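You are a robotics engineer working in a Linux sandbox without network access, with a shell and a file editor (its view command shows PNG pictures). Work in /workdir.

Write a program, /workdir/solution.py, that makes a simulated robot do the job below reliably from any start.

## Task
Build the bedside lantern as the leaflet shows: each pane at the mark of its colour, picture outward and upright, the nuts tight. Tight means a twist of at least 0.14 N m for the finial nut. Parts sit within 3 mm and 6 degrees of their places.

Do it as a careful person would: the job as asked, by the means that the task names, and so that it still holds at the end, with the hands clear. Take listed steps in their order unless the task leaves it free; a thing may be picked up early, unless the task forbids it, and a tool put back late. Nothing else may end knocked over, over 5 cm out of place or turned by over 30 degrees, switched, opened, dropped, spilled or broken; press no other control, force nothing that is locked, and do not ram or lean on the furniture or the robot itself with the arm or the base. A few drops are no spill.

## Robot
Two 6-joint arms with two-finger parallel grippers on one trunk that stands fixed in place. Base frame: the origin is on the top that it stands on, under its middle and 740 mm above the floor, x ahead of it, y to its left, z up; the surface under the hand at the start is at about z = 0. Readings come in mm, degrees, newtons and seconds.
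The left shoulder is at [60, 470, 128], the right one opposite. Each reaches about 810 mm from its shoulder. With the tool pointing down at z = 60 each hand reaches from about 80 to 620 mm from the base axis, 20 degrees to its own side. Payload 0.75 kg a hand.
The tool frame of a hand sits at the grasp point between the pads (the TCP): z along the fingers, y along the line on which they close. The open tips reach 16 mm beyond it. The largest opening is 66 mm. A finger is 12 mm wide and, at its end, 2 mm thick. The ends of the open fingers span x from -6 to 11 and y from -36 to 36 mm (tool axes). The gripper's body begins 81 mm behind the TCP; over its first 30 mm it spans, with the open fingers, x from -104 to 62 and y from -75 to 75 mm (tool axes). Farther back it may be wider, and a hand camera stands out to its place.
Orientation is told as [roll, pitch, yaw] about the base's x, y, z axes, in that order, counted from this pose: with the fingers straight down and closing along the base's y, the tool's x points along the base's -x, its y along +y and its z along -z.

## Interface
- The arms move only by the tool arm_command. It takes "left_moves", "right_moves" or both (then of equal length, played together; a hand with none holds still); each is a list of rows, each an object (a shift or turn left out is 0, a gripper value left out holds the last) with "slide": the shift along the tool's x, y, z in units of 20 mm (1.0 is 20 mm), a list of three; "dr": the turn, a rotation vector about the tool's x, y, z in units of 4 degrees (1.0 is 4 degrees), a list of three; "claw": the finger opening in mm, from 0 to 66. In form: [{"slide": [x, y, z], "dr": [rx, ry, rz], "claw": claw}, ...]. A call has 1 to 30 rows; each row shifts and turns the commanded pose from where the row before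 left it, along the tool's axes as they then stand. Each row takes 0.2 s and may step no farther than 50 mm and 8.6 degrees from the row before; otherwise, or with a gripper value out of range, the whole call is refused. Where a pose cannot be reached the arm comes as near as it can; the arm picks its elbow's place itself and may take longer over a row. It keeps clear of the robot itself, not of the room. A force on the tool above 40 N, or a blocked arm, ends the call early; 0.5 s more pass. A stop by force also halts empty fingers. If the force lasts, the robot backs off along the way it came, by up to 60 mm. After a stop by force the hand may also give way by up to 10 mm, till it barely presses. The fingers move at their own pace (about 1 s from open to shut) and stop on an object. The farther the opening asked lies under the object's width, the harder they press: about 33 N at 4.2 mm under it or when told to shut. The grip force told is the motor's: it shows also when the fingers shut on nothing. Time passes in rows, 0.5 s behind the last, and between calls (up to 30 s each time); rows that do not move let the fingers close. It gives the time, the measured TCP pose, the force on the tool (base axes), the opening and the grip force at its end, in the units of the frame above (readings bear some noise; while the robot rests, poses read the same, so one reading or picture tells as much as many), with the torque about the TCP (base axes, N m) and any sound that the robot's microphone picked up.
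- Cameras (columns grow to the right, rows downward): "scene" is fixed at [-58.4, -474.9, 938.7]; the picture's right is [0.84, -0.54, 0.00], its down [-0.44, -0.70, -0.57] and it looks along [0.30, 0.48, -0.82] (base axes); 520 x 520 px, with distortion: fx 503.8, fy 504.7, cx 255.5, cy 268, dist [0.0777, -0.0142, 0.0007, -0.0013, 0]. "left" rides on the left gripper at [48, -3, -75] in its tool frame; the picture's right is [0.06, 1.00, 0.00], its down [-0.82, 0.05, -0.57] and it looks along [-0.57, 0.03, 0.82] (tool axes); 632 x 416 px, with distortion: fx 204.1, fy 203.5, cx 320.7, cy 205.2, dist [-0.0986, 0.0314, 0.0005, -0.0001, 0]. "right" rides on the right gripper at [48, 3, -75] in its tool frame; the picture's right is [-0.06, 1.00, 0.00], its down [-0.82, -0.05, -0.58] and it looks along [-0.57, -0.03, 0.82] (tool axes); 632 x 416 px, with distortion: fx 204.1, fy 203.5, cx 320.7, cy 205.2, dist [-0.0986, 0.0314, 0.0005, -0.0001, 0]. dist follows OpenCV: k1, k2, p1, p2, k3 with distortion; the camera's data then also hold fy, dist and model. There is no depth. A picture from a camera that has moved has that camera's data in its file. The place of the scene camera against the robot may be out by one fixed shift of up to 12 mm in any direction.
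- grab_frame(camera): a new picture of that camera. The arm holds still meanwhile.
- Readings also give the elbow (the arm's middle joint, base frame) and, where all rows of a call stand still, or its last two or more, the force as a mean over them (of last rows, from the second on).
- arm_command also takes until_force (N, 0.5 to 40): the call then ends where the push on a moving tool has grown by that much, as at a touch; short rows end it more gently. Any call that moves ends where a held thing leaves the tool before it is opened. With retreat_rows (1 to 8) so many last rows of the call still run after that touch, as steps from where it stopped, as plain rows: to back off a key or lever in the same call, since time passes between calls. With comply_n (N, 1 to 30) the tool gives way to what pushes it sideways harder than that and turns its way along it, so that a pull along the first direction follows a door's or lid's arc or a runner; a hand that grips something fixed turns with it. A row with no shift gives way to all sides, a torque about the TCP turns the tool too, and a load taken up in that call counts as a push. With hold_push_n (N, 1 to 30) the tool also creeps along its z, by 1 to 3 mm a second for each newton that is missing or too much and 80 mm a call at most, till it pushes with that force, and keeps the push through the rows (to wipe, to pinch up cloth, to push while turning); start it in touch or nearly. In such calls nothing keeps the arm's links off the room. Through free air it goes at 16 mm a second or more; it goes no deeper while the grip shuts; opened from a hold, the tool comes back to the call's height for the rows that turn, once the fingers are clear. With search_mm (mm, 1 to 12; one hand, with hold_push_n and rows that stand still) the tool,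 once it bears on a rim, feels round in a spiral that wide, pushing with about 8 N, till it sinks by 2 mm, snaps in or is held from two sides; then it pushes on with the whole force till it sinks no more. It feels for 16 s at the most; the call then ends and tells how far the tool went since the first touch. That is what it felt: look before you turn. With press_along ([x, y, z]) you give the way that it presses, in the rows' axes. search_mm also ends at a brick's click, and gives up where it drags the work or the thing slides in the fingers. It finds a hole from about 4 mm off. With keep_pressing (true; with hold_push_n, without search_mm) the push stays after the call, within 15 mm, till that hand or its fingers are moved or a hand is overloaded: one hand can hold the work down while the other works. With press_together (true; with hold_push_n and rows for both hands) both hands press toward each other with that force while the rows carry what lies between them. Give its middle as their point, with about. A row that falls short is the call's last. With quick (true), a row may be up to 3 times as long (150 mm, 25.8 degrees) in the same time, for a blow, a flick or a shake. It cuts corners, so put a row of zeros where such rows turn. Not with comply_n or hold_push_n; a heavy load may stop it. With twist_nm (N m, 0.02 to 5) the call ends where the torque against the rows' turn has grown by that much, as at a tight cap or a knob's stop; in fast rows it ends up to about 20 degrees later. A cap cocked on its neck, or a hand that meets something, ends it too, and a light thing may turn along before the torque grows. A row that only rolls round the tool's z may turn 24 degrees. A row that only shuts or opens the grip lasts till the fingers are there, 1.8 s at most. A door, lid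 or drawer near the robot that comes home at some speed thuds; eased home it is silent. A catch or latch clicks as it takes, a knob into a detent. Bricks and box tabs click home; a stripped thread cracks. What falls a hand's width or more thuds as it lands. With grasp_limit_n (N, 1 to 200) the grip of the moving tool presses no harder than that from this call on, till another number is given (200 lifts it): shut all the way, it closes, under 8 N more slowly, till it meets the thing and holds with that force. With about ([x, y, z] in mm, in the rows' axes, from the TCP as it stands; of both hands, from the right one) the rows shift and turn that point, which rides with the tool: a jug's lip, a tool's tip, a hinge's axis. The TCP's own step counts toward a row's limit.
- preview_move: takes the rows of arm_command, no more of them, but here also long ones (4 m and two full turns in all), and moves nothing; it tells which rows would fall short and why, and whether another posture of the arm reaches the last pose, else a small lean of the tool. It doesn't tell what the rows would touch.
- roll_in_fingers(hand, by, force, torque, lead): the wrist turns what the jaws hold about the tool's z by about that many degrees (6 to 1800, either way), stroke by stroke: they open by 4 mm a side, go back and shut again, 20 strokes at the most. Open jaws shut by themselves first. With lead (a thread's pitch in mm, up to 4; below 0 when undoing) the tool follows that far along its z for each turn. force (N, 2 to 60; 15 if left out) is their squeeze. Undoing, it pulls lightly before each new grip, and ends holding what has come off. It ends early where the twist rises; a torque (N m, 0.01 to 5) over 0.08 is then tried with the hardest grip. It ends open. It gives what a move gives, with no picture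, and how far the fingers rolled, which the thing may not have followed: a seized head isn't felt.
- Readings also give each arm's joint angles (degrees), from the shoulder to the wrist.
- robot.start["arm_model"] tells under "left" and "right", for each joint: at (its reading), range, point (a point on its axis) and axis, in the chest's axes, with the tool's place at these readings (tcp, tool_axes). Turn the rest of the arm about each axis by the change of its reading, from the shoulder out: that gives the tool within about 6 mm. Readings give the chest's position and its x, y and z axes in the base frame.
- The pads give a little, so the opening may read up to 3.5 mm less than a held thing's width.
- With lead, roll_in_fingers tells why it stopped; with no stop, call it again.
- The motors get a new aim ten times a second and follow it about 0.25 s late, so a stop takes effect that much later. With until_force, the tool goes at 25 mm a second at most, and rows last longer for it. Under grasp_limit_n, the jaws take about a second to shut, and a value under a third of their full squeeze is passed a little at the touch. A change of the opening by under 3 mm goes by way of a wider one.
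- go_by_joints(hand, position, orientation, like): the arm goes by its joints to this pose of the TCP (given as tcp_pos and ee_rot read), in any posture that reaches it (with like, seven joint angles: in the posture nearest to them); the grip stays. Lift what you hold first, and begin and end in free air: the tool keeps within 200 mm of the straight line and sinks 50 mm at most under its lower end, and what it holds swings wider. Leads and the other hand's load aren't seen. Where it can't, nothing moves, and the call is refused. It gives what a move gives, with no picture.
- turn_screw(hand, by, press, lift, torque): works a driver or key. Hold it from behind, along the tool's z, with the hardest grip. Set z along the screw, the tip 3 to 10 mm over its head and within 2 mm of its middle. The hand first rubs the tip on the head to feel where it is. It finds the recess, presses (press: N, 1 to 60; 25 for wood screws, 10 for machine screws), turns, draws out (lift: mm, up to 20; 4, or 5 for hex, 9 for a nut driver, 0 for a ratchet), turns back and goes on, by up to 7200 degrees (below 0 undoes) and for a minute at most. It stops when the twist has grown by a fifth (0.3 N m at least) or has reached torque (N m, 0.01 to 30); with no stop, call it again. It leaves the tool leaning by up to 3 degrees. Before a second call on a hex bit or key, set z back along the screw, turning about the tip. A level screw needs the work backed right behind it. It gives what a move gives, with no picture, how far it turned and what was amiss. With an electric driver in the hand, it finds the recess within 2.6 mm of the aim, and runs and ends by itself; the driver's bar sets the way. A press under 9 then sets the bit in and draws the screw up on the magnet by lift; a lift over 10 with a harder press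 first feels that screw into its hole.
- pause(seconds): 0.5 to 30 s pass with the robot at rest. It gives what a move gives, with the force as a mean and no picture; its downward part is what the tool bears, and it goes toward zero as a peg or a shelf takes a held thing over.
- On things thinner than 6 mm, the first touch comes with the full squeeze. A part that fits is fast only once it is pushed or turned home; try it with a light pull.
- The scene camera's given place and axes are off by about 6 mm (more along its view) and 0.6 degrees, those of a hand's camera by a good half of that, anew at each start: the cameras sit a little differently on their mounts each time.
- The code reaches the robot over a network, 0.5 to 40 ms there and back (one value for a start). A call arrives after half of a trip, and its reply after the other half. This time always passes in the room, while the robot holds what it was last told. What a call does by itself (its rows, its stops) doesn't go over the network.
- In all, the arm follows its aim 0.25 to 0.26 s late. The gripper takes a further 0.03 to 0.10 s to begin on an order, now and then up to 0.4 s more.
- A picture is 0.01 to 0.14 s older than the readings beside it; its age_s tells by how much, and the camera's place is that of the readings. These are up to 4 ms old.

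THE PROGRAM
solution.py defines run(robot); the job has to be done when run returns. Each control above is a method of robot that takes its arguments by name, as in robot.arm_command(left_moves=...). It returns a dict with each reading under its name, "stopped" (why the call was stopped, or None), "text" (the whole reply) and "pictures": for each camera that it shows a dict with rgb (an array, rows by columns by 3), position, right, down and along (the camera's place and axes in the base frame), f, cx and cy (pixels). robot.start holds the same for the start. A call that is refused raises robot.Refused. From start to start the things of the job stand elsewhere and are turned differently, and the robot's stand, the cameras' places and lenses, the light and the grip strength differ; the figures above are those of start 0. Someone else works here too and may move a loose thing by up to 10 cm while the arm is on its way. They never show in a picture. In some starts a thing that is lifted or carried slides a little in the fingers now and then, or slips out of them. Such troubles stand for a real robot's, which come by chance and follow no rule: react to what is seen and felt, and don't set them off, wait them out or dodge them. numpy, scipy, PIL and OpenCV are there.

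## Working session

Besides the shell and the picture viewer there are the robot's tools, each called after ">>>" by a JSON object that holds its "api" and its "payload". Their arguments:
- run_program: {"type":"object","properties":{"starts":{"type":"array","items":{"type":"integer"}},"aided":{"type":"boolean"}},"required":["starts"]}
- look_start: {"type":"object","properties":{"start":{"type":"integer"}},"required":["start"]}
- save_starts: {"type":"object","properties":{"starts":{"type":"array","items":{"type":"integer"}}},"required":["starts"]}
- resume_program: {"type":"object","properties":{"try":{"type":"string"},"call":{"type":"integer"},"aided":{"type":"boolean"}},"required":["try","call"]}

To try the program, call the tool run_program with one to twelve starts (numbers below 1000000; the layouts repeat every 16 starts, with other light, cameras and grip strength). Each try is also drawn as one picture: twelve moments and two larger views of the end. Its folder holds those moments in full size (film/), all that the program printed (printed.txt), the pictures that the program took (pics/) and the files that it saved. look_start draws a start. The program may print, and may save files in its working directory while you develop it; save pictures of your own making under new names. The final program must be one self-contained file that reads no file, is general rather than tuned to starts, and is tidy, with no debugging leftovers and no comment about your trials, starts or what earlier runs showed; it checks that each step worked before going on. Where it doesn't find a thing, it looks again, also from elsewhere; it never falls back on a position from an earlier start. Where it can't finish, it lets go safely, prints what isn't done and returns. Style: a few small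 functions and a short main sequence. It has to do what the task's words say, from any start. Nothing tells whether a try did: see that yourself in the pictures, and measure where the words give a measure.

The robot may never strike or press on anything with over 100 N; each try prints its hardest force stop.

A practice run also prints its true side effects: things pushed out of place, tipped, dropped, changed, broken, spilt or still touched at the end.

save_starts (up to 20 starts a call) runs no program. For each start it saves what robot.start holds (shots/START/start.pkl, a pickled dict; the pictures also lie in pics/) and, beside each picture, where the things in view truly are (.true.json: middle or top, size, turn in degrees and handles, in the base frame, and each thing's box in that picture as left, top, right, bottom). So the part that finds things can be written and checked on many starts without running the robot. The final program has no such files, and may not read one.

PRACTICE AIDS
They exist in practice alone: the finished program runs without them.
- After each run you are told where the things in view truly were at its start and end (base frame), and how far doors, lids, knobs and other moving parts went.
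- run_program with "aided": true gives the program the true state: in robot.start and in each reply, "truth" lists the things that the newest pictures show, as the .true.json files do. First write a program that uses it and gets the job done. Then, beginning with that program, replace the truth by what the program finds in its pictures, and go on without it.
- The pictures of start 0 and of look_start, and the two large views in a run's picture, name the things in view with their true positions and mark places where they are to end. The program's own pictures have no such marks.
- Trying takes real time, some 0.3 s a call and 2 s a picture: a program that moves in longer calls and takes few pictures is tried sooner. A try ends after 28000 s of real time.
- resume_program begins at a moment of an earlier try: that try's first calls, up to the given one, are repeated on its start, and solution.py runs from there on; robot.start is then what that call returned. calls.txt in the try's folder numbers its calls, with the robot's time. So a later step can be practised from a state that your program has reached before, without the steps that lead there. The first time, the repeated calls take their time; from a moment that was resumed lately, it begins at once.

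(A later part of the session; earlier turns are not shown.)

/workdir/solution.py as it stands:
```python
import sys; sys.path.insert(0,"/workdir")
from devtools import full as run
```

```bash
cd /workdir; cat src/c_vision.py src/f_plan.py; ls runs | tail -12; ls /tmp/*.py
```

```text
# ---------------------------------------------------------------- pictures

def camera_pose(picture):
    result = pose(picture["position"])
    result[:3, :3] = Rotation.from_matrix(np.c_[picture["right"], picture["down"], picture["along"]]).as_matrix()
    return result


class Photo:
    """A picture from a hand's camera, with the arm's reading and the part that its own fingers leave free."""

    def __init__(self, picture, arm):
        self.arm, self.reading, self.gap, self.rgb = arm, arm.reading, arm.gap, picture["rgb"]
        self.angles, self.other_arm = arm.joints.angles, arm.other.body(arm.other.joints.angles, arm.other.gap)
        self.focal = np.array([picture["f"], picture["fy"]])
        self.centre = np.array([picture["cx"], picture["cy"]])
        self.dist = np.array(picture["dist"], float)

    def free(self):
        height, width = self.rgb.shape[:2]
        free = np.pad(np.ones((height - 64, width - 8), np.uint8), ((4, 60), (4, 4)))
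        for finger, border in zip(fingers(self.gap), (width, 0)):
            a, b, c, d = self.pixels(moved(inv(self.arm.camera.local), finger))
            outline = np.int32([[b, a, c, c - (0, 14), (border, c[1] - 22), (border, height), (d[0], height), d]])
            cv2.polylines(cv2.fillPoly(free, outline, 0), outline, True, 0, 7)
        return free

    @functools.lru_cache(4)
    def smoothed(self):
        return cv2.GaussianBlur(np.sqrt(self.rgb.astype(np.float32) + 8) / 5, (0, 0), 0.6)

    @property
    def eye(self):
        return self.arm.tool_at(self.angles) @ self.arm.camera.local

    @contextlib.contextmanager
    def recalled(self):
        """For the while, sets the arm's estimate to where this photo was taken."""
        present = self.arm.reading
        self.arm.follow(self.reading)
        yield
        self.arm.follow(present)

    def pixels(self, points):
        """Where points, given in the camera's axes, lie in the picture."""
        x, y = np.moveaxis(np.clip(points[..., :2] / np.maximum(points[..., 2:], 1e-3), -3, 3), -1, 0)
        k1, k2, p1, p2 = self.dist[:4]
        square = x * x + y * y
        gain = 1 + k1 * square + k2 * square ** 2 + 2 * (p1 * y + p2 * x)
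        return np.stack([x * gain + p2 * square, y * gain + p1 * square], -1) * self.focal + self.centre

    def shows(self, points):
        column, row = np.moveaxis(self.pixels(points).round().astype(int), -1, 0)
        height, width = self.free.shape
        return (self.free[row.clip(0, height - 1), column.clip(0, width - 1)] > 0) & (points[..., 2] > 20)

    def project(self, frame, edges):
        """Pixels and normals of edge samples, their lengths in pixels, and how a step of the frame moves them."""
        points = moved(frame, edges[:, 0])
        pixels = self.pixels(points)
        slope = (self.pixels(points[:, None] + 0.01 * frame[:3, :3].T) - pixels[:, None]) * 100
        along = np.einsum("nk,nkj->nj", edges[:, 1], slope)
        normals = unit(along)[:, ::-1] * (-1, 1)
        across = np.einsum("nkj,nj->nk", slope, normals)
        return pixels, normals, norm(along, axis=1), np.c_[across, np.cross(edges[:, 0], across) * RAD]

    def contrast(self, pixels, normals, reach):
        """Edge strength across each sample, in steps of half a pixel from -reach to reach."""
        offsets = np.arange(-reach - 0.5, reach + 0.6, 0.5)[:, None]
        values = 0
        for side in (-1.2, 0, 1.2):
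            where = np.float32((pixels + side * normals[:, ::-1] * (1, -1))[:, None] + offsets * normals[:, None])
            values += cv2.remap(self.smoothed(), where, None, cv2.INTER_CUBIC, borderMode=cv2.BORDER_REPLICATE) / 3
        return norm(values[:, 2:] - values[:, :-2], axis=-1)


def nearest_edges(strength, reach):
    """Offset in pixels and trust of the best edge in each contrast profile."""
    inner, offsets = strength[:, 1:-1], np.arange(-reach + 0.5, reach, 0.5)
    peaks = (inner >= strength[:, :-2]) & (inner > strength[:, 2:])
    best = (peaks * np.sqrt(inner) * np.exp(-(offsets / reach) ** 2)).argmax(1)
    rows = np.arange(len(best))
    a, b, c = (strength[rows, best + k] for k in range(3))
    trust = peaks[rows, best] * np.clip(b / 0.09 - 0.3, 0, 1)
    return offsets[best] + np.clip(0.25 * (a - c) / np.minimum(a - 2 * b + c, -1e-6), -0.5, 0.5), trust


def coarse_step(views, cov):
    """Random search, within the uncertainty, for the step that lays the edges best on those in the photos."""
    projected = [photo.project(frame, edges[::1 + len(edges) * len(views) // 250]) for photo, frame, edges in views]
    _, _, lengths, slopes = map(np.concatenate, zip(*projected))
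    slopes = slopes @ np.linalg.cholesky(cov)
    spread = np.percentile(norm(slopes, axis=1), 70)
    if spread < 0.7:
        return np.zeros(6)
    reach = int(min(4 * spread + 3, 60))
    strength = np.vstack([view[0].contrast(pixels, normals, reach) for view, (pixels, normals, _, _) in zip(views, projected)])
    strength = strength / (strength + 0.12)
    strength = (strength - cv2.blur(strength, (25, 1))) * np.float32(lengths.clip(0, 3) / lengths.clip(0, 3).sum())[:, None]
    random, best, size = np.random.default_rng(0), np.zeros((1, 6)), 1.2
    while size * spread > 0.25:
        steps = np.vstack([best, best[random.integers(len(best), size=1200)] + size * random.normal(size=(1200, 6))])
        smooth = cv2.GaussianBlur(strength, (25, 1), min(4, 0.5 * size * spread))
        columns = (2 * (steps @ slopes.T + reach) + 0.5).astype(int).clip(0, 4 * reach)
        score = smooth[np.arange(len(slopes)), columns].sum(1) - 0.002 * (steps ** 2).sum(1)
        best, size = steps[np.argsort(-score)[:20]], size * 0.5
    return np.linalg.cholesky(cov) @ best[0]


def fit_edges(photo, frame, edges, cov):
    """The step of the frame that fits the picture, its covariance, and the share of edges that are found."""
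    step = coarse_step([(photo, frame, edges)], cov)
    for reach in (3, 2, 2):
        pixels, normals, lengths, slopes = photo.project(nudged(frame, step), edges)
        offsets, trust = nearest_edges(photo.contrast(pixels, normals, reach), reach)
        wanted, lengths = offsets + slopes @ step, lengths.clip(0, 4) / 4
        for scale in (reach / 2, 0.7, 0.5):
            weights = trust * lengths / (1 + ((slopes @ step - wanted) / scale) ** 2) ** 2 / 0.5 ** 2
            left = inv(inv(cov) + slopes.T @ (slopes * weights[:, None]))
            step = left @ slopes.T @ (weights * wanted)
    return step, left, (trust * lengths)[abs(slopes @ step - wanted) < 0.8].sum() / lengths.sum()


# ---------------------------------------------------------------- the estimate

class Node:
    """A frame that rides on a parent; its small error is six numbers of the filter's state."""

    def __init__(self, scene, parent=None, local=np.eye(4), slack=np.zeros(6), shape=None, name=""):
        self.scene, self.shape, self.name, self.grasp = scene, shape, name, None
        self.columns = slice(len(scene.cov), len(scene.cov) + 6)
        scene.cov = np.pad(scene.cov, (0, 6))
        scene.nodes.append(self)
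        self.put(parent, local, slack)

    def put(self, parent, local, slack, depth=0):
        """Moves the frame to a new parent, on which it is guided for `depth` upward."""
        self.parent, self.local, self.depth = parent, local, depth
        self.scene.cov[self.columns] = self.scene.cov[:, self.columns] = 0
        self.loosen(slack)

    def loosen(self, slack):
        self.scene.cov[self.columns, self.columns] += spread(slack)

    def correct(self, step):
        self.local = nudged(self.local, step)

    @property
    def world(self):
        return self.local if self.parent is None else self.parent.world @ self.local

    def own_twists(self):
        return adjoint(self.world)

    def twists(self):
        """How each number of the state moves this frame."""
        twists = np.zeros((6, len(self.scene.cov))) if self.parent is None else self.parent.twists()
        twists[:, self.columns] = self.own_twists()
        return twists


class Joints(Node):
    """The joints of an arm, whose true angles lie off the readings by constant amounts."""
    angles = offsets = np.zeros(6)

    def correct(self, step):
        self.offsets = self.offsets + step

    @property
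    def world(self):
        return joint_frames(self.parent.world, self.angles + self.offsets)[-1]

    def own_twists(self):
        frames = joint_frames(self.parent.world, self.angles + self.offsets)
        return np.array([adjoint(frame)[:, 3:] @ axis for frame, (_, axis) in zip(frames, LINKS)]).T


class Scene:
    """All frames, and the covariance of their errors."""

    def __init__(self):
        self.cov, self.nodes = np.zeros((0, 0)), []
        self.fixtures = [(TABLE, pose()), (MAST, pose())]
        self.table, self.board = Node(self), pose()

    def floor(self, point, margin=0):
        """The height of the board or the table under a point."""
        return BOARD_TOP * bool(np.all(abs(moved(inv(self.board), point)[:2]) < BOARD_SIZE / 2 + margin))

    @property
    def things(self):
        return [node for node in self.nodes if node.shape is not None]

    def clearance(self, body, ignored=()):
        """The distance between some placed shapes and all else but the arms."""
        return gap_among(body, [(thing.shape, thing.world) for thing in self.things if thing not in ignored] + self.fixtures)

    def visible_edges(self, photo, thing, frame):
        """The edges that the photo would show of a thing at this pose, with those of all parts mounted on it."""
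        eye, seen = photo.eye, []
        parts = [part for part in self.things if thing in (part, part.parent)]
        placed = [(part.shape, frame @ inv(thing.world) @ part.world) for part in parts]
        for shape, place in placed:
            edges = shape.edges(moved(inv(place), eye[:3, 3]))
            seen.append(np.stack([moved(place, edges[:, 0]), edges[:, 1] @ place[:3, :3].T], 1))
        edges = np.vstack(seen)
        edges = edges[photo.shows(moved(inv(eye), edges[:, 0]))]
        placed += [(other.shape, other.world) for other in self.things if other not in parts]
        for shape, place in placed + photo.other_arm:
            edges = edges[~shape.hides(moved(inv(place), edges[:, 0]), moved(inv(place), eye[:3, 3]))]
        return np.stack([moved(inv(frame), edges[:, 0]), edges[:, 1] @ frame[:3, :3]], 1)

    def relation(self, camera, thing):
        """How the state moves a thing against a camera, and the covariance of that."""
        effect = inv(adjoint(thing.world)) @ (thing.twists() - camera.twists())
        return effect, effect @ self.cov @ effect.T + spread([0.12, 0.12, 0.12, 0.06, 0.06, 0.06])

    def update(self, camera, thing, step, left):
        """Takes in that the thing, seen from the camera, lies this step away, with this covariance left."""
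        effect, cov = self.relation(camera, thing)
        gain = self.cov @ effect.T @ inv(cov)
        self.cov = self.cov - gain @ (cov - left) @ gain.T
        self.cov = (self.cov + self.cov.T) / 2
        for node in self.nodes:
            node.correct(gain[node.columns] @ step)

    def hint(self, photo, thing, frame, slack):
        """Takes in a rough sighting of the thing."""
        camera, weights = photo.arm.camera, 1 / np.square(slack)
        with photo.recalled():
            left = inv(inv(self.relation(camera, thing)[1]) + np.diag(weights))
            self.update(camera, thing, left @ (weights * unpose(inv(thing.world) @ frame)), left)

    def measure(self, photo, thing, edges=None, needed=0.4):
        """Fits a thing to a photo and, if enough of its edges are found, updates all. None if it is not in view."""
        camera = photo.arm.camera
        edges = self.visible_edges(photo, thing, thing.world) if edges is None else edges
        if len(edges) < 12:
            return None
        step, left, found = fit_edges(photo, inv(camera.world) @ thing.world, edges, self.relation(camera, thing)[1])
        if found >= needed:
            self.update(camera, thing, step, left)
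        return found


# ---------------------------------------------------------------- planning how to carry a part

PAD, HOVER, REGRIP = np.array([3, 0, 11]), 35, 90


class Grasp:
    """A way to hold a part: the tool's pose in the part's frame, and the width between the fingers."""

    def __init__(self, point, yaw, lean, width, cost=0, pad=PAD, roll=0):
        self.tool = pointing(point, yaw, lean) @ pose(turn=roll * Z) @ pose(-pad)
        self.width, self.opening, self.cost = width, width + 16, abs(lean) + cost


def leans(*angles):
    return [sign * angle for angle in angles for sign in (1, -1)]


GRASPS = {
    POST: [Grasp((0, 0, 85), 0, lean, 22) for lean in (0, *leans(10, 20, 30, 40), 50)],
    PANE: [Grasp((0, aside, 85), yaw, lean, 3, abs(aside))
           for yaw in (90, 270) for lean in (0, *leans(10, 20, 30, 40)) for aside in (0, 15, -15)],
    FRAME: [Grasp((54.5, 0, 3), yaw, lean, 41) for yaw in (90, 270) for lean in (0, *leans(10, 20, 30))],
    NUT: [Grasp((0, 0, 9), 0, 0, 19.5, pad=9.5 * Z),
          *(Grasp((0, 0, 8.5), 0, lean, 19.5, pad=PAD + 2 * Z) for lean in leans(20, 40, 70, 90, 116, 140))],
    CANDLE: [Grasp((0, 0, 18), 0, 0, 38), *(Grasp((0, 0, 21), 0, lean, 38) for lean in leans(20, 40, 50, 70, 115)),
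             *(Grasp((0, 0, 14), 0, lean, 38) for lean in leans(80, 90)),
             *(Grasp((0, 0, 6), 0, lean, 38, 40, PAD + 3 * Z) for lean in leans(90)),
             *(Grasp((0, 0, 19), 0, 90, 38, 60, PAD + 13 * Z, roll) for roll in leans(90))],
    ROOF: [Grasp((0, 0, 35), yaw, lean, 12) for yaw in range(0, 90, 15) for lean in (0, *leans(15, 30))],
}
SYMMETRY = {POST: 4, PANE: 1, FRAME: 4, NUT: 24, CANDLE: 24, ROOF: 4}


class Place:
    """A pose on a parent where a part can rest. For `depth` above it the part is guided."""

    def __init__(self, parent, local, depth=0, plumb=False):
        self.parent, self.local, self.depth, self.plumb = parent, local, depth, plumb

    def above(self, height, aside=0):
        return self.parent.world @ shifted(self.local, height * Z + aside)

    def offset(self, thing):
        return moved(inv(self.parent.world), thing.world[:3, 3]) - self.local[:3, 3]

    def has(self, thing):
        return np.all(abs(self.offset(thing) + 2 * Z) < (3, 3, 4.5)) and tilt(inv(self.above(0)) @ thing.world) < (3 if thing.shape.radius > 40 else 8)

    def turned(self, angle):
        return Place(self.parent, self.local @ pose(turn=angle * Z), self.depth, self.plumb)


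def strain(arm, tool):
    """How awkward a pose is for the arm; infinite if it is out of reach."""
    angles = arm.solve(tool)
    room = np.minimum(angles - LOWEST, HIGHEST - angles)
    return np.inf if room.min() < 0 else np.clip((20, 20, 30, 100, 15, 80) - room, 0, None) @ (1, 1, 1.2, 0.3, 1, 0.2)


def height_over_pads(shape, place, tool):
    return moved(place, shape.points)[:, 2].max() - moved(tool, PAD)[2]


def easiest_hold(thing, arm, grasp, place):
    """The least effort of holding the thing at a place, and the place turned as the part's symmetry allows for that."""
    options, best = [], (np.inf, place)
    for angle in range(0, 360, 360 // SYMMETRY[thing.shape]) if not (place.plumb and grasp.cost) else ():
        turned = place.turned(angle)
        low = turned.above(0) @ grasp.tool
        effort = strain(arm, low)
        if effort < np.inf:
            top = shifted(low, (max(place.depth, height_over_pads(thing.shape, turned.above(0), low)) + HOVER) * Z)
            unwound = 0.6 * (arm.solve(top)[5] - LOWEST[5]) if place.plumb and thing.shape is NUT else 0
            options.append((effort + strain(arm, top) + unwound, turned, low, top))
    for effort, turned, low, top in sorted(options, key=first):
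        if effort >= best[0]:
            break
        tips, *body = arm.body(arm.solve(low), grasp.opening)
        body += arm.body(arm.solve(top), grasp.opening) + arm.body(arm.solve(between(low, top, 0.5)), grasp.opening)[1:]
        if ((leeway := thing.scene.clearance([tips], [thing])) > -3 and (room := thing.scene.clearance(body, [thing])) > -1
                and gap_among(body, arm.other.body(arm.other.solve(arm.other.home), 66)) > 48):
            best = min(best, (effort + np.clip((1 - leeway, 18 - room, 5 - room), 0, None) @ (40, 6, 60), turned), key=first)
    return best


def plan(arms, thing, seat, stops, failed):
    """Arm, grasp, start and end of the first leg of the easiest way to the seat, by way of two stops at most."""
    hold = functools.lru_cache(None)(functools.partial(easiest_hold, thing))
    start, ends = Place(thing.parent, thing.local, thing.depth), [(0, seat)]
    ways = list(itertools.product(arms, GRASPS[thing.shape]))

    def onward(way):
        best = (np.inf, None)
        for rest, end in ends:
            if rest < best[0]:
                best = min(best, (rest + hold(*way, end)[0], end), key=first)
        return best[0] + way[1].cost + 30 * failed.count(way), best[1]

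    legs = [(np.inf,)]
    for stage in range(3):
        for way in ways:
            if hold(*way, start)[0] < np.inf:
                effort, end = onward(way)
                legs.append((effort + hold(*way, start)[0] + REGRIP * stage, way, end))
        if stage == 2 or min(legs, key=first)[0] < REGRIP * (stage + 1.3):
            break
        rests = [(rest, way) for way in ways if (rest := onward(way)[0]) < np.inf]
        ends = sorted(((min(rest + hold(*way, stop)[0] for rest, way in rests), stop) for stop in stops if rests), key=first)
    if min(legs, key=first)[0] == np.inf:
        raise Failure(f"no arm can bring the {thing.name} to its place")
    _, way, end = min(legs, key=first)
    return (*way, hold(*way, start)[1], hold(*way, end)[1], end is seat)


def free_spots(thing):
    """Places on the board and the table where the thing can be set down for a new grip."""
    scene, room, spots = thing.scene, thing.shape.radius + 12, []
    others = [(other.shape, inv(other.world)) for other in scene.things if other is not thing]
    others += [(shape, inv(place)) for shape, place in scene.fixtures if shape not in (TABLE, BOARD)]
    for column, row in itertools.product(range(3, 12), range(-9, 10)) if thing.shape is not PANE else ():
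        point = np.array([40 * column, 40 * row, 25])
        if (scene.floor(point, room) == scene.floor(point, -room)
                and all(shape.distances(moved(frame, point)) > room for shape, frame in others)):
            ground = pose((*point[:2], scene.floor(point) + 1))
            fallen = FALLEN.get(thing.shape, [])[::3] if tilt(thing.world) > 60 and column % 2 and row % 2 else []
            spots += [Place(scene.table, ground @ attitude) for attitude in (pose(), *fallen)]
    return spots


043_start97
044_start103
044_start96
045_start103
046_start103
047_start103
048_start103
048_start106
048_start96
049_start103
049_start106
049_start96
/tmp/basel.py
/tmp/c12.py
/tmp/cal1.py
/tmp/dbg.py
/tmp/dips.py
/tmp/drift.py
/tmp/e2.py
/tmp/ent.py
/tmp/err.py
/tmp/err2.py
/tmp/feas.py
/tmp/fin.py
/tmp/fing.py
/tmp/fing2.py
/tmp/g1.py
/tmp/geo.py
/tmp/h.py
/tmp/j.py
/tmp/k.py
/tmp/l12.py
/tmp/l3.py
/tmp/lagq.py
/tmp/ls.py
/tmp/m.py
/tmp/map.py
/tmp/mast.py
/tmp/p.py
/tmp/p2.py
/tmp/parts.py
/tmp/picks.py
/tmp/pl.py
/tmp/prev.py
/tmp/prev2.py
/tmp/prev3.py
/tmp/q12.py
/tmp/r12.py
/tmp/roof.py
/tmp/settle.py
/tmp/solution_dev.py
/tmp/st.py
/tmp/st2.py
/tmp/t1.py
/tmp/t2.py
/tmp/t3.py
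/tmp/t4.py
/tmp/t5.py
/tmp/t6.py
/tmp/t7.py
/tmp/t8.py
/tmp/tr.py
/tmp/var.py
/tmp/views.py
/tmp/w2.py
/tmp/wide.py
/tmp/wrapper.py
```

```bash
cd /workdir; ls -la runs/049_start96 | head -20; grep -l nudge -r . --include=*.py --include=*.txt 2>/dev/null | head; cat /tmp/t8.py | head -80
```

```text
total 1008
drwxr-xr-x   4 agent agent   4096 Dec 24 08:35 .
drwxr-xr-x 121 agent agent   4096 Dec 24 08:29 ..
-rw-r--r--   1 agent agent  10258 Jan  1  1970 calls.txt
drwxr-xr-x   2 agent agent   4096 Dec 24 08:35 film
-rw-r--r--   1 agent agent 974352 Jan  1  1970 film.png
drwxr-xr-x   2 agent agent   4096 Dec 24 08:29 pics
-rw-r--r--   1 agent agent      0 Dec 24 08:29 printed.txt
-rw-r--r--   1 agent agent   2760 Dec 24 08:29 solution.py
-rw-r--r--   1 agent agent  22647 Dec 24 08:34 trials.pkl
./main.py
./src/a_geometry.py
./src/e_look.py
./src/c_vision.py
./src/g_handle.py
./runs/041_start107/main_copy.txt
./runs/040_start8/main_copy.txt
./runs/040_start12/main_copy.txt
./runs/048_start96/solution.py
./runs/040_start7/main_copy.txt
exec(open('/tmp/t7.py').read().split('for i in (0,5,12)')[0])
for i in (0,5,12):
    T=things(i); fr=np.array([x for x in T if 'frame' in x['name']][0]['centre'])*[1,1,0]+[-65,205,0]
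    for tg,h in((fr+[300,0,200],'right'),(fr+[300,0,300],'left')):
        best=None
        for j,hh,pc,eye,m in PH:
            if j!=i or hh!=h: continue
            p=Photo.__new__(Photo); p.focal=np.array([pc['f'],pc['fy']]);p.centre=np.array([pc['cx'],pc['cy']]);p.dist=pc['dist']
            u=p.pixels(moved(inv(eye),tg)); s=norm((u-[320,230])*[1,1])
            if best is None or s<best[0]: best=(s,pc,eye,p)
        _,pc,eye,p=best; im=(255*(pc['rgb']/255.)**.6).astype(np.uint8)[...,::-1].copy()
        C=fr+np.array([[215,-210,0],[215,210,0],[395,210,260],[395,-210,260]])
        for k in range(4): line(im,p,eye,C[k],C[k-1])
        line(im,p,eye,[0,0,0],[0,0,900],(0,255,255))
        for x,z,c in((600,500,(0,0,255)),(600,650,(255,0,255)),(850,0,(255,255,0))): line(im,p,eye,[x,-600,z],[x,600,z],c)
        ims.append(cv2.resize(im[::-1,::-1],None,fx=.8,fy=.8))
cv2.imwrite('/tmp/a.png',np.vstack([np.hstack(ims[i::2]) for i in range(2)]))
```

```bash
cd /workdir; cat tools/lg.sh; cat tools/dry.py; cat /tmp/ent.py; cat /tmp/parts.py; cat /tmp/var.py
```

```text
#!/bin/bash
# lg.sh run from to [grep -v pattern]
awk -v a=$2 -v b=$3 '$1>=a && $1<=b' /workdir/runs/$1/log.txt | grep -v "${4:-zzzz}" | sed 's/post:[0-9./]* \?//g; s/candle:[0-9./]* \?//; s/ gap [0-9.]* $//; s/  */ /g; s/-0\.0/0/g' | cut -c1-160
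import sys; sys.path[:0]=['/workdir','/workdir/tools']
from devtools import *
import io
with contextlib.redirect_stdout(io.StringIO()): from layouts import things
LIE={(1,'nut'):(116,-27),(4,'nut'):(116,-92),(13,'nut'):(116,13),(2,'candle'):(90,-178),(4,'candle'):(90,175),(12,'candle'):(90,-175),(10,'candle'):(17,177),(2,'roof'):(11,-90),(4,'roof'):(9,-175),(13,'roof'):(8,-87),(15,'roof'):(7,-88)}
class Bot:
    class Refused(Exception): pass
    def __init__(s,i):
        s.start=Fake(i).start; s.r={k:v for k,v in s.start.items() if k!='pictures'}; s.r['stopped']=None; s.r['text']=''; s.width=0; s.n=0; s.t=0; s.turn=0
        s.T={h:pose(s.r[h+'_tcp_pos'],Rotation.from_euler('xyz',s.r[h+'_ee_rot'],degrees=True).as_rotvec(degrees=True))@pose(turn=180*Y) for h in('left','right')}
    def arm_command(s,**k):
        (n,rows),=k.items(); h=n[:-6]; s.n+=1; s.t+=.5+.2*len(rows)
        for r in rows:
            assert norm(r['slide'])*20<50 and (norm(r['dr'])*4<8.6 or (norm(r['dr'][:2])<1e-4 and abs(r['dr'][2])*4<24)),r
            s.T[h]=s.T[h]@pose(np.array(r['slide'])*20,np.array(r['dr'])*4)
        s.r[h+'_tcp_pos']=s.T[h][:3,3]; s.r[h+'_ee_rot']=Rotation.from_matrix((s.T[h]@pose(turn=180*Y))[:3,:3]).as_euler('xyz',degrees=True)
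        s.r[h+'_finger_gap']=r['claw'] or s.width-1.2
        if len(rows)==1 and r['claw']==0 and abs(r['dr'][2])>1: s.turn+=r['dr'][2]*4
        s.r[h+'_moment']=[0,0,max(0,s.turn-2150)*.008]
        return dict(s.r)
    def go_by_joints(s,**k): return dict(s.r)
def stock(i):
    def take_stock(arms):
        sc=arms[0].scene; M.survey(arms); T=things(i)
        if i==12: T.append(dict(name='battery candle',centre=[28,65,19],tilt=90,yaw=92,foot_top_z=[0,38]))
        g=lambda n:[t for t in T if t['name'].endswith(n)]
        c=g('frame')[0]['centre']; jig=Node(sc,sc.table,pose((c[0]-65,c[1]+205,0))); sc.board=jig.world; sc.fixtures+=[(x,jig.world) for x in(BOARD,RACKS,LEAFLET)]
        b=g('base')[0]; base=Node(sc,sc.table,pose((*b['centre'][:2],9),(b['yaw']+90)*Z),shape=BASE,name='base')
        posts=[Node(sc,jig,p,shape=POST,name='post') for p in POSTS_IN_JIG]; panes=[Node(sc,jig,PANES_IN_JIG[k],shape=PANE,name=n+' pane') for k,n in zip((1,2,3,0),MARKS)]
        frame=Node(sc,jig,FRAME_IN_JIG,shape=FRAME,name='frame')
        def loose(n,sh,mid):
            o=[]
            for t in g(n):
                P=pose(turn=t['yaw']*Z)
                if t['tilt']>5: a,h=LIE[i,n]; P=pose(turn=a*np.cross(Z,pose(turn=h*Z)[:3,0]))@P
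                o.append(Node(sc,sc.table,pose(t['centre'])@P@pose(-mid*Z),shape=sh,name=n))
            return o
        return base,(loose('candle',CANDLE,29)[0],posts,panes,frame,loose('nut',NUT,12),loose('roof',ROOF,22)[0])
    return take_stock
M.Arm.allowance=lambda a,q:np.zeros(6); M.Arm.photo=lambda a:a; M.measure_mount=lambda p:0
M.look=lambda p,things=None:{t:1 for t in things or ()}
M.track=lambda p,b:True; M.Arm.press=lambda a:None
M.best_fit=lambda p,t,g,s:(1,t.world)
M.joint_fit=lambda p,t,f,c:([1,1] if np.allclose(f,t.world) else [0,0],f)
along0=M.move_along
def along_(a,t,p,h):
    along0(a,t,p,max(h,0 if p.depth else -1)); return p.offset(t)[2]-h
M.move_along=along_
def inspect_(arms,t):
    m=moved(t.world,t.shape.middle); a=min(arms,key=lambda a:norm(m-a.root[:3,3])); n=len(M.photos_of(a,m,150+t.shape.radius))
    if n<3: OUT.append(f'(views {n})')
    return True
M.inspect=inspect_
plan0,watch0,site0,slide0=M.plan,M.watch,M.work_site,M.Arm.slide
def plan_(arms,t,*a):
    t0=time.process_time(); r=plan0(arms,t,*a); arms[0].robot.width=r[1].width; arms[0].robot.turn=0
    e=sum(easiest_hold(t,r[0],r[1],p)[0] for p in r[2:4]); lean=round(tilt(r[1].tool@pose(turn=180*Y)))*np.sign(r[1].tool[2,0])
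    OUT.append(f"{t.name.split()[0][:4]}:{r[0].name[0]}{lean:+.0f}/{e:.0f}"+('' if r[4] else '>'+f1(r[3].above(0)[:3,3],0)+('lie' if tilt(r[3].local)>9 else ''))+(f'({time.process_time()-t0:.0f}s)' if time.process_time()-t0>3 else '')); return r
def watch_(a,*k):
    n=a.robot.n; watch0(a,*k)
    if a.robot.n==n: OUT.append('(NOWATCH)')
def site_(arms,b):
    r=site0(arms,b); OUT.append('site'+f1(r[:2],0)+f1((r-b.world[:3,3])[:2],0)); return r
def slide_(a,T):
    r=slide0(a,T); q=a.joints.angles; c=a.scene.clearance(a.body(q,66)[1:],a.held); o=min(gap_between(*x,*y) for x in a.body(q,66) for y in a.other.body(a.other.joints.angles,66))
    for bad,n in ((c<4,'CLOSE'),(o<20,'ARMS'),(not a.reaches(T),'REACH')):
        if bad and not OUT[-1:]==[n]: OUT.append(n)
    return r
route0=M.Arm.route
def route_(a,T,claw):
    r=route0(a,T,claw)
    if r is None and 'watch' not in sys._getframe(1).f_code.co_name:
        OUT.append('NOWAY'+a.name[0]+sys._getframe(3).f_code.co_name+f1(a.tool.world[:3,3],0)+f1(T[:3,3],0)+'%.0f/%.0f'%(a.clearance(a.joints.angles,claw),a.clearance(a.solve(T),claw)))
    return r
M.Arm.route=route_
M.plan,M.watch,M.work_site,M.Arm.slide=plan_,watch_,site_,slide_
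if __name__=='__main__':
  for i in map(int,sys.argv[1:]):
    OUT=[]; t0=time.process_time(); M.take_stock=stock(i); b=Bot(i); f=io.StringIO()
    with contextlib.redirect_stdout(f): M.run(b)
    print(i,*OUT,'|',f.getvalue().replace('\n',' '),b.n,'calls %.0fs cpu %.0fs'%(b.t,time.process_time()-t0),flush=True)
import glob,re,sys,numpy as np
np.set_printoptions(suppress=True,precision=1,linewidth=200)
S=[]
for d in sorted(glob.glob('runs/043_start*')):
    cur=None
    for l in open(d+'/log.txt'):
        v=[np.array(x.split(),float) for x in re.findall(r'\[([-\d. ]*)\]',l)]
        if 'PLAN' in l and 'pane' in l: to=v[-1]
        if 'DONE' in l: base=v[-1]
        if ' INSERT ' in l and 'pane' in l: cur=[]; att=abs(v[0]).max()>0
        elif cur is not None and ' along ' in l: cur.append(np.r_[v[0],v[1]])
        elif cur is not None and ('INSERTED' in l or 'NOTIN' in l):
            if 'depth 116' in l:
                C=np.array(cur); a=np.radians(base[5]); r=to[:2]-base[:2]; r=np.array([r[0]*np.cos(a)+r[1]*np.sin(a),-r[0]*np.sin(a)+r[1]*np.cos(a)])
                k=int(abs(r[1])>abs(r[0])); i=np.argmax(C[:,2]<116.3)
                if i>0 and C[i,2]<116.3:
                    t=min((C[i-1,2]-115.5)/(C[i-1,2]-C[i,2]),1); e=C[i-1]+t*(C[i]-C[i-1]); S.append((v[0][2]<5,att,e[k],e[1-k],e[5],e[3]))
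            cur=None
S=np.array(S,float); print(len(S),'first-try',S[S[:,1]==0,0].mean(),'retry',S[S[:,1]==1,0].mean(),(S[:,1]==1).sum())
for name,c,E in (('across',2,(0,.3,.6,1,1.5,9)),('along',3,(0,.3,.6,1,1.5,9)),('yaw',4,(0,.15,.3,.5,9)),('swing',5,(0,.2,.4,.8,9))):
    print(name,*[f"<{b}:{int(S[m,0].sum())}/{m.sum()}" for a,b in zip(E,E[1:]) for m in [(abs(S[:,c])>=a)&(abs(S[:,c])<b)]])
m=(abs(S[:,2])<.7)&(abs(S[:,3])<.7); print('both small',S[m,0].sum(),m.sum())
import glob,sys,collections
S=collections.defaultdict(list)
for d in sorted(glob.glob('runs/%s_*'%sys.argv[1])):
    for l in open(d+'/log.txt'):
        if ' INSERT ' in l: first='[0.0 0.0 0.0]' in l; w=0
        if 'WIGGLE' in l: w=1
        if 'INSERTED' in l or 'NOTIN' in l:
            a=l.split(); i=a.index('depth'); S[a[i-1],a[i+1],first].append(('INSERTED' in l,w))
        if 'THREAD' in l: S['thread','',True].append(('True' in l,0))
for k in sorted(S): v=S[k]; print(k,len(v),'ok',sum(a for a,b in v),'ok with wiggle',sum(a and b for a,b in v))
import sys,glob,re; sys.path[:0]=['/workdir/tools']
from strokes import *
import collections
S=collections.defaultdict(list)
for d in sorted(glob.glob(f'/workdir/runs/{sys.argv[1]}_start*')):
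    R=list(rows(d)); v=None; prev=None; n0=None; out=[]
    for l in open(d+'/log.txt'):
        a=l.split()
        if len(a)<2: continue
        if a[1]=='VARIANT': v=(a[2],a[3]); prev=None; n0=int(a[0]); k=0; mv=0; mx=0; first=None
        elif a[1]=='NEW_STROKE':
            rod=np.array(re.search(r'rod \[(.*?)\]',l)[1].split(),float); yaw=float(re.search(r'yaw (\S+)',l)[1]); k+=1
            if prev is not None and k<=7:
                S[v].append((np.linalg.norm(rod-prev[0]),abs(yaw-prev[1]))); 
            if first is None: first=(rod,yaw)
            prev=(rod,yaw)
        elif v and (a[1]=='TIGHTEN' or 'MISHAP in tighten' in l):
            rr=[r for r in R if n0<r['n']<=int(a[0]) and abs(r['d'][:5]).max()<.011 and r['d'][5]>1]
            if rr and prev: print(d[23:],n0,v,rr[0]['arm'],'grip %.0f'%np.median([r['grip'] for r in rr]),'strokes',k,'drift %.0f mm %.0f deg'%(np.linalg.norm(prev[0]-first[0]),prev[1]-first[1]),'Fz %.0f'%np.median([r['F'][2] for r in rr]),'zmin %.1f'%min(r['p'][2] for r in rr),'OK' if a[1]=='TIGHTEN' else 'FAIL',*['%d'%round(100*r['M'][2]) for r in rr[-7:]],'gap',*[r['gap'] for r in rr[-4:]])
            v=None
for v,x in S.items(): x=np.array(x); print(v,len(x),'mean',x.mean(0).round(2),'med',np.median(x,0).round(2),'p90',np.percentile(x,90,0).round(1))
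```

```bash
cd /workdir; cat runs/049_start96/solution.py
tools/lg.sh 043_start97 2500 9999 "look\|track\|along\|steer" | head -150
```

```text
import sys; sys.path.insert(0,"/workdir")
from devtools import *
E6=np.eye(6)
def run(robot):
    arms=wake(robot); out=[]; rng=np.random.default_rng(int(abs(robot.start['left_tcp_pos'][0])*11))
    for arm in arms:
        arm.other.park()
        for trial in range(16):
            variant='ABCD'[trial%4]
            if variant=='A':
                while True:
                    k=rng.integers(4); site=pose((235,8,147),(rng.uniform(-12,12)+90*k)*Z)@pose((55,0,0)); g=min((GRASPS[PANE][i] for i in range(0,len(GRASPS[PANE]),3)),key=lambda g:strain(arm,site@g.tool)+strain(arm,shifted(site@g.tool,35*Z))+g.cost)
                    if strain(arm,shifted(site@g.tool,35*Z))<25: break
                local=inv(g.tool)
                arm.travel(shifted(site@g.tool,(45*Z+rng.normal(size=3)*(20,20,0))),3)
            target=shifted(site,rng.normal(size=3)*(2,2,1)); H=[]
            def off():
                o=np.r_[((arm.tool.world@local)-target)[:3,3],unpose(arm.tool.world@local@inv(target))[5]]; H.append(o); return o
            arm.relax(); arm.slide(shifted(target,35*Z)@g.tool)
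            for height in (22,14,8):
                if off()[2]>height: arm.slide(arm.before_dip(target,height)@g.tool)
            def nudge(dq,dither):
                a=arm.aim; r=E6[5]; arm.play({'A':[a+dq+r,a+dq],'B':[a+1.5*r,a+dq],'C':[a+r,a+dq-.7*r,a+dq],'D':[a+dq+.7*r,a+dq]}[variant])
            def correction(goal):
                tool=arm.tool.world; frame,wrist=tool@local,moved(tool,-HAND*Z)
                error = np.r_[(goal - frame)[:2, 3], 0, 0.8 * unpose(goal @ inv(frame))[5]]
                effect = np.c_[np.cross(np.eye(3), frame[:3, 3] - wrist) * RAD * (1, 1, 0.3), 0.8 * Z].T
                turn = np.linalg.lstsq(effect, error)[0]
                return norm(effect@turn),arm.solve(pose(wrist, turn) @ pose(-wrist) @ tool)-arm.solve(tool)
            if 0:
                for height in (3,-1.5):
                    play0=arm.play; arm.play=lambda *a,**k:(play0(*a,**k),off())[0]
                    arm.steer(local,arm.before_dip(target,off()[2]),0.4); arm.dip(max(off()[2]-height,0)); del arm.play
                for _ in range(4):
                    if off()[2]>-1: arm.dip(3)
            else:
                gain,dither=0.8,0; tries=0
                for _ in range(30):
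                    if (h:=off()[2])<-1: break
                    size,dq=correction(arm.before_dip(target,h))
                    if size>0.45+0.05*max(h-3,0)**2+0.05*tries: nudge(gain*dq,dither); tries+=1
                    else: nudge(0.5*dq+E6[1]*min(max(h-2,3.5),5)/arm.range_to(target)/RAD,dither); tries=0
            off(); out.append((arm.name,variant,np.array(H),target,arm.joints.angles))
            pickle.dump(out,open('trials.pkl','wb'))
```

```bash
cd /workdir; tail -3 runs/043_start97/log.txt; cat runs/043_start97/printed.txt; grep -n "PLAN\|MISHAP\|DONE\|THREAD\|INSPECT\|BACK_OFF\|SITE\|VARIANT\|TIGHTEN" runs/043_start97/log.txt | cut -c1-200 | sed -n '1,200p' | tail -75
```

```text
2444  look l roof:0.92/0.7
2444 INSPECT roof True [160.7 182.3 145.5] tilt 3 true[159 181 167]y79.0t4 d[-0 -1 -0]
END 2446 cpu 602
Trying again: the nut is not where it was.
Trying again: the nut is not between the fingers.
Trying again: the hand does not get down to the nut.
Trying again: the nut does not come free.
Trying again: the nut does not come free.
Trying again: the left arm finds no clear way.
Trying again: the left arm finds no clear way.
Trying again: the left arm finds no clear way.
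Trying again: the left arm finds no clear way.
Trying again: the left arm finds no clear way.
Trying again: the roof is not between the fingers.
The lantern is built.
1019:1330 MISHAP in tighten the nut is not between the fingers
1021:1334 BACK_OFF l t 1320.6 gap 36.0 [165.3 136.2 220.2] [-55.0 -55.0 146.0 0.0 0.0 105.0] true[162 132 167]y152.0t0 d[-2 -5 1]
1023:1341 INSPECT base False [227.6 181.1 8.1] tilt 0 true[196 179 85]y-83.0t2 d[-31 -3 -0]
1024:1393 INSPECT base False [645.0 -29.0 0.0] tilt 0 true[196 179 85]y-83.0t2 d[-449 208 8]
1025:1399 INSPECT base False [-6.0 121.0 0.0] tilt 0 true[196 179 85]y-83.0t2 d[202 58 8]
1029:1405 INSPECT base True [199.6 180.9 6.8] tilt 2 true[196 179 85]y-83.0t2 d[-1 -3 1]
1036:1411 INSPECT nut True [147.4 119.7 152.2] tilt 1 true[146 118 164]y168.0t2 d[-1 -2 -0]
1037:1411 PLAN nut [147 120 152] left lean -0.0 effort [0, 35] to [148 121 157] last 0.7 s
1046:1422 VARIANT 21 0
1047:1427 TIGHTEN l t 1466.6 gap 17.9 [145.3 120.4 169.7] [-55.0 -55.0 146.0 0.0 0.0 75.0] true[146 118 164]y168.0t2 d[-1 -3 0]
1049:1431 DONE nut t 1471.5 cpu 132 base [200.7 181.3 7.1 -0.6 -2.0 6.9]
1054:1437 INSPECT nut True [411.8 -111.5 9.0] tilt 0 true[408 -116 21]y10.0t0 d[-4 -4 -0]
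1055:1437 PLAN nut [412 -112 9] right lean -0.0 effort [0, 0] to [240 -40 10] STOP 6.1 s
1092:1486 INSPECT nut True [241.3 -40.5 8.3] tilt 0 true[238 -43 21]y10.0t0 d[-3 -2 1]
1093:1486 PLAN nut [241 -41 8] left lean -0.0 effort [0, 34] to [243 244 160] last 0.9 s
1142:1539 THREAD True rise 4.5 F [0 -1 10]
1144:1539 VARIANT 21 0
1166:1672 TIGHTEN l t 1724.2 gap 18.9 [240.8 253.4 177.6] [55.0 55.0 146.0 0.0 0.0 105.0] true[241 247 167]y-101.0t2 d[0 -5 0]
1168:1676 DONE nut t 1728.8 cpu 148 base [203.2 186.3 7.5 -0.4 -2.1 11.3]
1173:1682 INSPECT nut True [536.6 -38.9 14.4] tilt 116 true[542 -50 8]y-76.0t116 d[-4 -6 -1]
1174:1682 PLAN nut [537 -39 14] right lean -116.0 effort [80, 7] to [288 -40 24] STOP 87.6 s
1182:1697 MISHAP in take_hold the hand does not get down to the nut
1184:1701 BACK_OFF r t 1792.5 gap 36.0 [544.3 -50.2 63.4] [536.4 -39.4 14.8 59.9 99.2 5.2] true[542 -50 8]y-76.0t116 d[-4 -6 -2]
1188:1707 INSPECT base True [202.2 184.7 6.7] tilt 2 true[199 183 85]y-79.0t2 d[-1 -3 1]
1192:1713 INSPECT nut True [541.1 -32.5 14.1] tilt 116 true[545 -46 8]y-23.0t116 d[-4 -6 -1]
1193:1713 PLAN nut [541 -33 14] right lean 116.0 effort [39, 0] to [288 -40 24] STOP 78.1 s
1205:1737 BACK_OFF r t 1868.5 gap 36.0 [547.2 -35.8 96.6] [540.9 -32.3 13.7 121.2 -80.6 90.4] true[545 -46 8]y-23.0t116 d[-4 -6 -0]
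1209:1743 INSPECT base True [202.1 184.9 7.1] tilt 2 true[199 183 85]y-79.0t2 d[-1 -3 1]
1214:1750 INSPECT nut True [548.8 -26.5 14.2] tilt 116 true[553 -40 8]y32.0t116 d[-3 -6 -1]
1215:1750 PLAN nut [549 -26 14] right lean -90.0 effort [104, 0] to [288 -40 24] STOP 80.4 s
1227:1769 BACK_OFF r t 1943.1 gap 36.0 [560.3 -40.5 67.7] [548.6 -26.7 14.3 66.1 95.7 -12.1] true[553 -40 8]y32.0t116 d[-3 -6 -1]
1231:1775 INSPECT base True [202.2 184.7 7.8] tilt 2 true[199 183 85]y-79.0t2 d[-1 -3 0]
1236:1782 INSPECT nut True [536.6 -9.6 14.3] tilt 117 true[542 -23 9]y-103.0t117 d[-3 -7 0]
1237:1782 PLAN nut [537 -10 14] right lean -116.0 effort [207, 7] to [288 -40 24] STOP 65.3 s
1276:1848 INSPECT nut True [288.5 -38.7 22.2] tilt 116 true[274 -42 17]y130.0t116 d[-4 -3 0]
1277:1848 PLAN nut [289 -39 22] left lean 70.0 effort [5, 8] to [141 175 153] STOP 68.9 s
1317:1887 PLAN nut [141 176 151] left lean -0.0 effort [0, 35] to [133 230 154] last 0.4 s
1366:1940 THREAD True rise 5.0 F [-0 -0 8]
1368:1940 VARIANT 20 0
1390:2079 TIGHTEN l t 2313.9 gap 19.0 [116.6 247.6 164.2] [-55.0 55.0 146.0 0.0 0.0 75.0] true[116 245 161]y58.0t4 d[-1 -3 3]
1392:2083 DONE nut t 2318.7 cpu 549 base [174.1 181.7 5.0 -0.3 -5.0 -10.5]
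1397:2089 INSPECT roof True [42.7 180.2 -2.1] tilt 0 true[42 180 22]y-91.0t0 d[-1 -0 2]
1398:2089 PLAN roof [43 180 -2] left lean 30.0 effort [0, 0] to [161 184 144] last 1.1 s
1411:2105 MISHAP in set_down the left arm finds no clear way
1434:2133 BACK_OFF l t 2374.8 gap 28.1 [35.1 177.4 78.8] [42.8 180.5 -1.9 2.3 -0.2 179.7] true[40 178 22]y-91.0t0 d[-3 -2 2]
1438:2139 INSPECT base True [172.2 181.6 5.1] tilt 4 true[165 180 84]y-101.0t4 d[-1 -2 2]
1442:2145 INSPECT roof True [41.4 182.4 -0.5] tilt 0 true[41 183 22]y-92.0t0 d[-0 1 1]
1443:2145 PLAN roof [41 182 -1] left lean 30.0 effort [0, 4] to [161 183 145] last 1.2 s
1456:2161 MISHAP in set_down the left arm finds no clear way
1479:2196 BACK_OFF l t 2441.5 gap 28.1 [33.1 181.3 79.9] [41.3 182.6 -1.6 1.2 1.2 88.8] true[40 181 22]y-95.0t0 d[-2 -2 2]
1483:2202 INSPECT base True [171.8 181.6 5.6] tilt 5 true[165 180 84]y-101.0t4 d[-1 -2 2]
1487:2208 INSPECT roof True [41.3 184.4 -1.0] tilt 0 true[41 185 22]y-96.0t0 d[-0 0 1]
1488:2208 PLAN roof [41 184 -1] left lean 30.0 effort [0, 0] to [161 183 145] last 1.1 s
1501:2221 MISHAP in set_down the left arm finds no clear way
1524:2247 BACK_OFF l t 2497.4 gap 28.1 [31.5 180.2 80.0] [41.0 184.8 -1.8 -1.6 1.2 174.7] true[40 183 22]y-95.0t0 d[-1 -2 2]
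1528:2253 INSPECT base True [172.1 181.6 5.8] tilt 5 true[165 180 84]y-101.0t4 d[-1 -2 1]
1532:2259 INSPECT roof True [38.9 186.6 -1.1] tilt 0 true[39 187 22]y-96.0t0 d[0 0 1]
1533:2259 PLAN roof [39 187 -1] left lean 30.0 effort [3, 0] to [161 183 145] last 1.2 s
1546:2273 MISHAP in set_down the left arm finds no clear way
1569:2303 BACK_OFF l t 2559.5 gap 28.1 [29.8 190.4 79.6] [38.8 187.0 -1.2 1.2 0.3 85.0] true[36 185 22]y-96.0t0 d[-3 -2 1]
1573:2309 INSPECT base True [171.6 181.8 5.6] tilt 4 true[165 180 84]y-101.0t4 d[-1 -2 2]
1577:2315 INSPECT roof True [38.7 187.9 -0.7] tilt 0 true[38 188 22]y-97.0t0 d[-1 -0 1]
1578:2315 PLAN roof [39 188 -1] left lean 30.0 effort [27, 0] to [161 183 145] last 1.3 s
1590:2327 MISHAP in set_down the left arm finds no clear way
1613:2355 BACK_OFF l t 2616.8 gap 28.3 [29.9 183.9 79.6] [38.2 188.6 -1.5 0.1 2.2 173.6] true[36 187 22]y-97.0t0 d[-2 -2 1]
1617:2361 INSPECT base True [171.7 181.5 6.2] tilt 4 true[165 180 84]y-101.0t4 d[-1 -2 1]
1621:2367 INSPECT roof True [35.1 188.3 0.2] tilt 0 true[35 189 22]y-97.0t0 d[-0 1 -0]
1622:2367 PLAN roof [35 188 0] left lean 30.0 effort [0, 0] to [161 183 146] last 1.2 s
1631:2378 MISHAP in check_hold the roof is not between the fingers
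1634:2382 BACK_OFF l t 2658.7 gap 28.1 [27.0 190.1 100.8] [34.8 188.8 -0.9 1.3 -1.3 173.5] true[35 189 22]y-97.0t0 d[-0 1 1]
1639:2389 INSPECT base True [171.6 181.6 6.3] tilt 4 true[165 180 84]y-101.0t4 d[-1 -2 1]
1643:2395 INSPECT roof True [35.6 188.6 -0.4] tilt 0 true[35 189 22]y-100.0t0 d[-1 0 0]
1644:2395 PLAN roof [36 189 -0] left lean 30.0 effort [0, 0] to [161 183 146] last 1.2 s
1686:2438 DONE roof t 2724.7 cpu 601 base [172.1 182.5 5.6 0.2 -4.6 -10.8]
1694:2444 INSPECT roof True [160.7 182.3 145.5] tilt 3 true[159 181 167]y79.0t4 d[-0 -1 -0]
```

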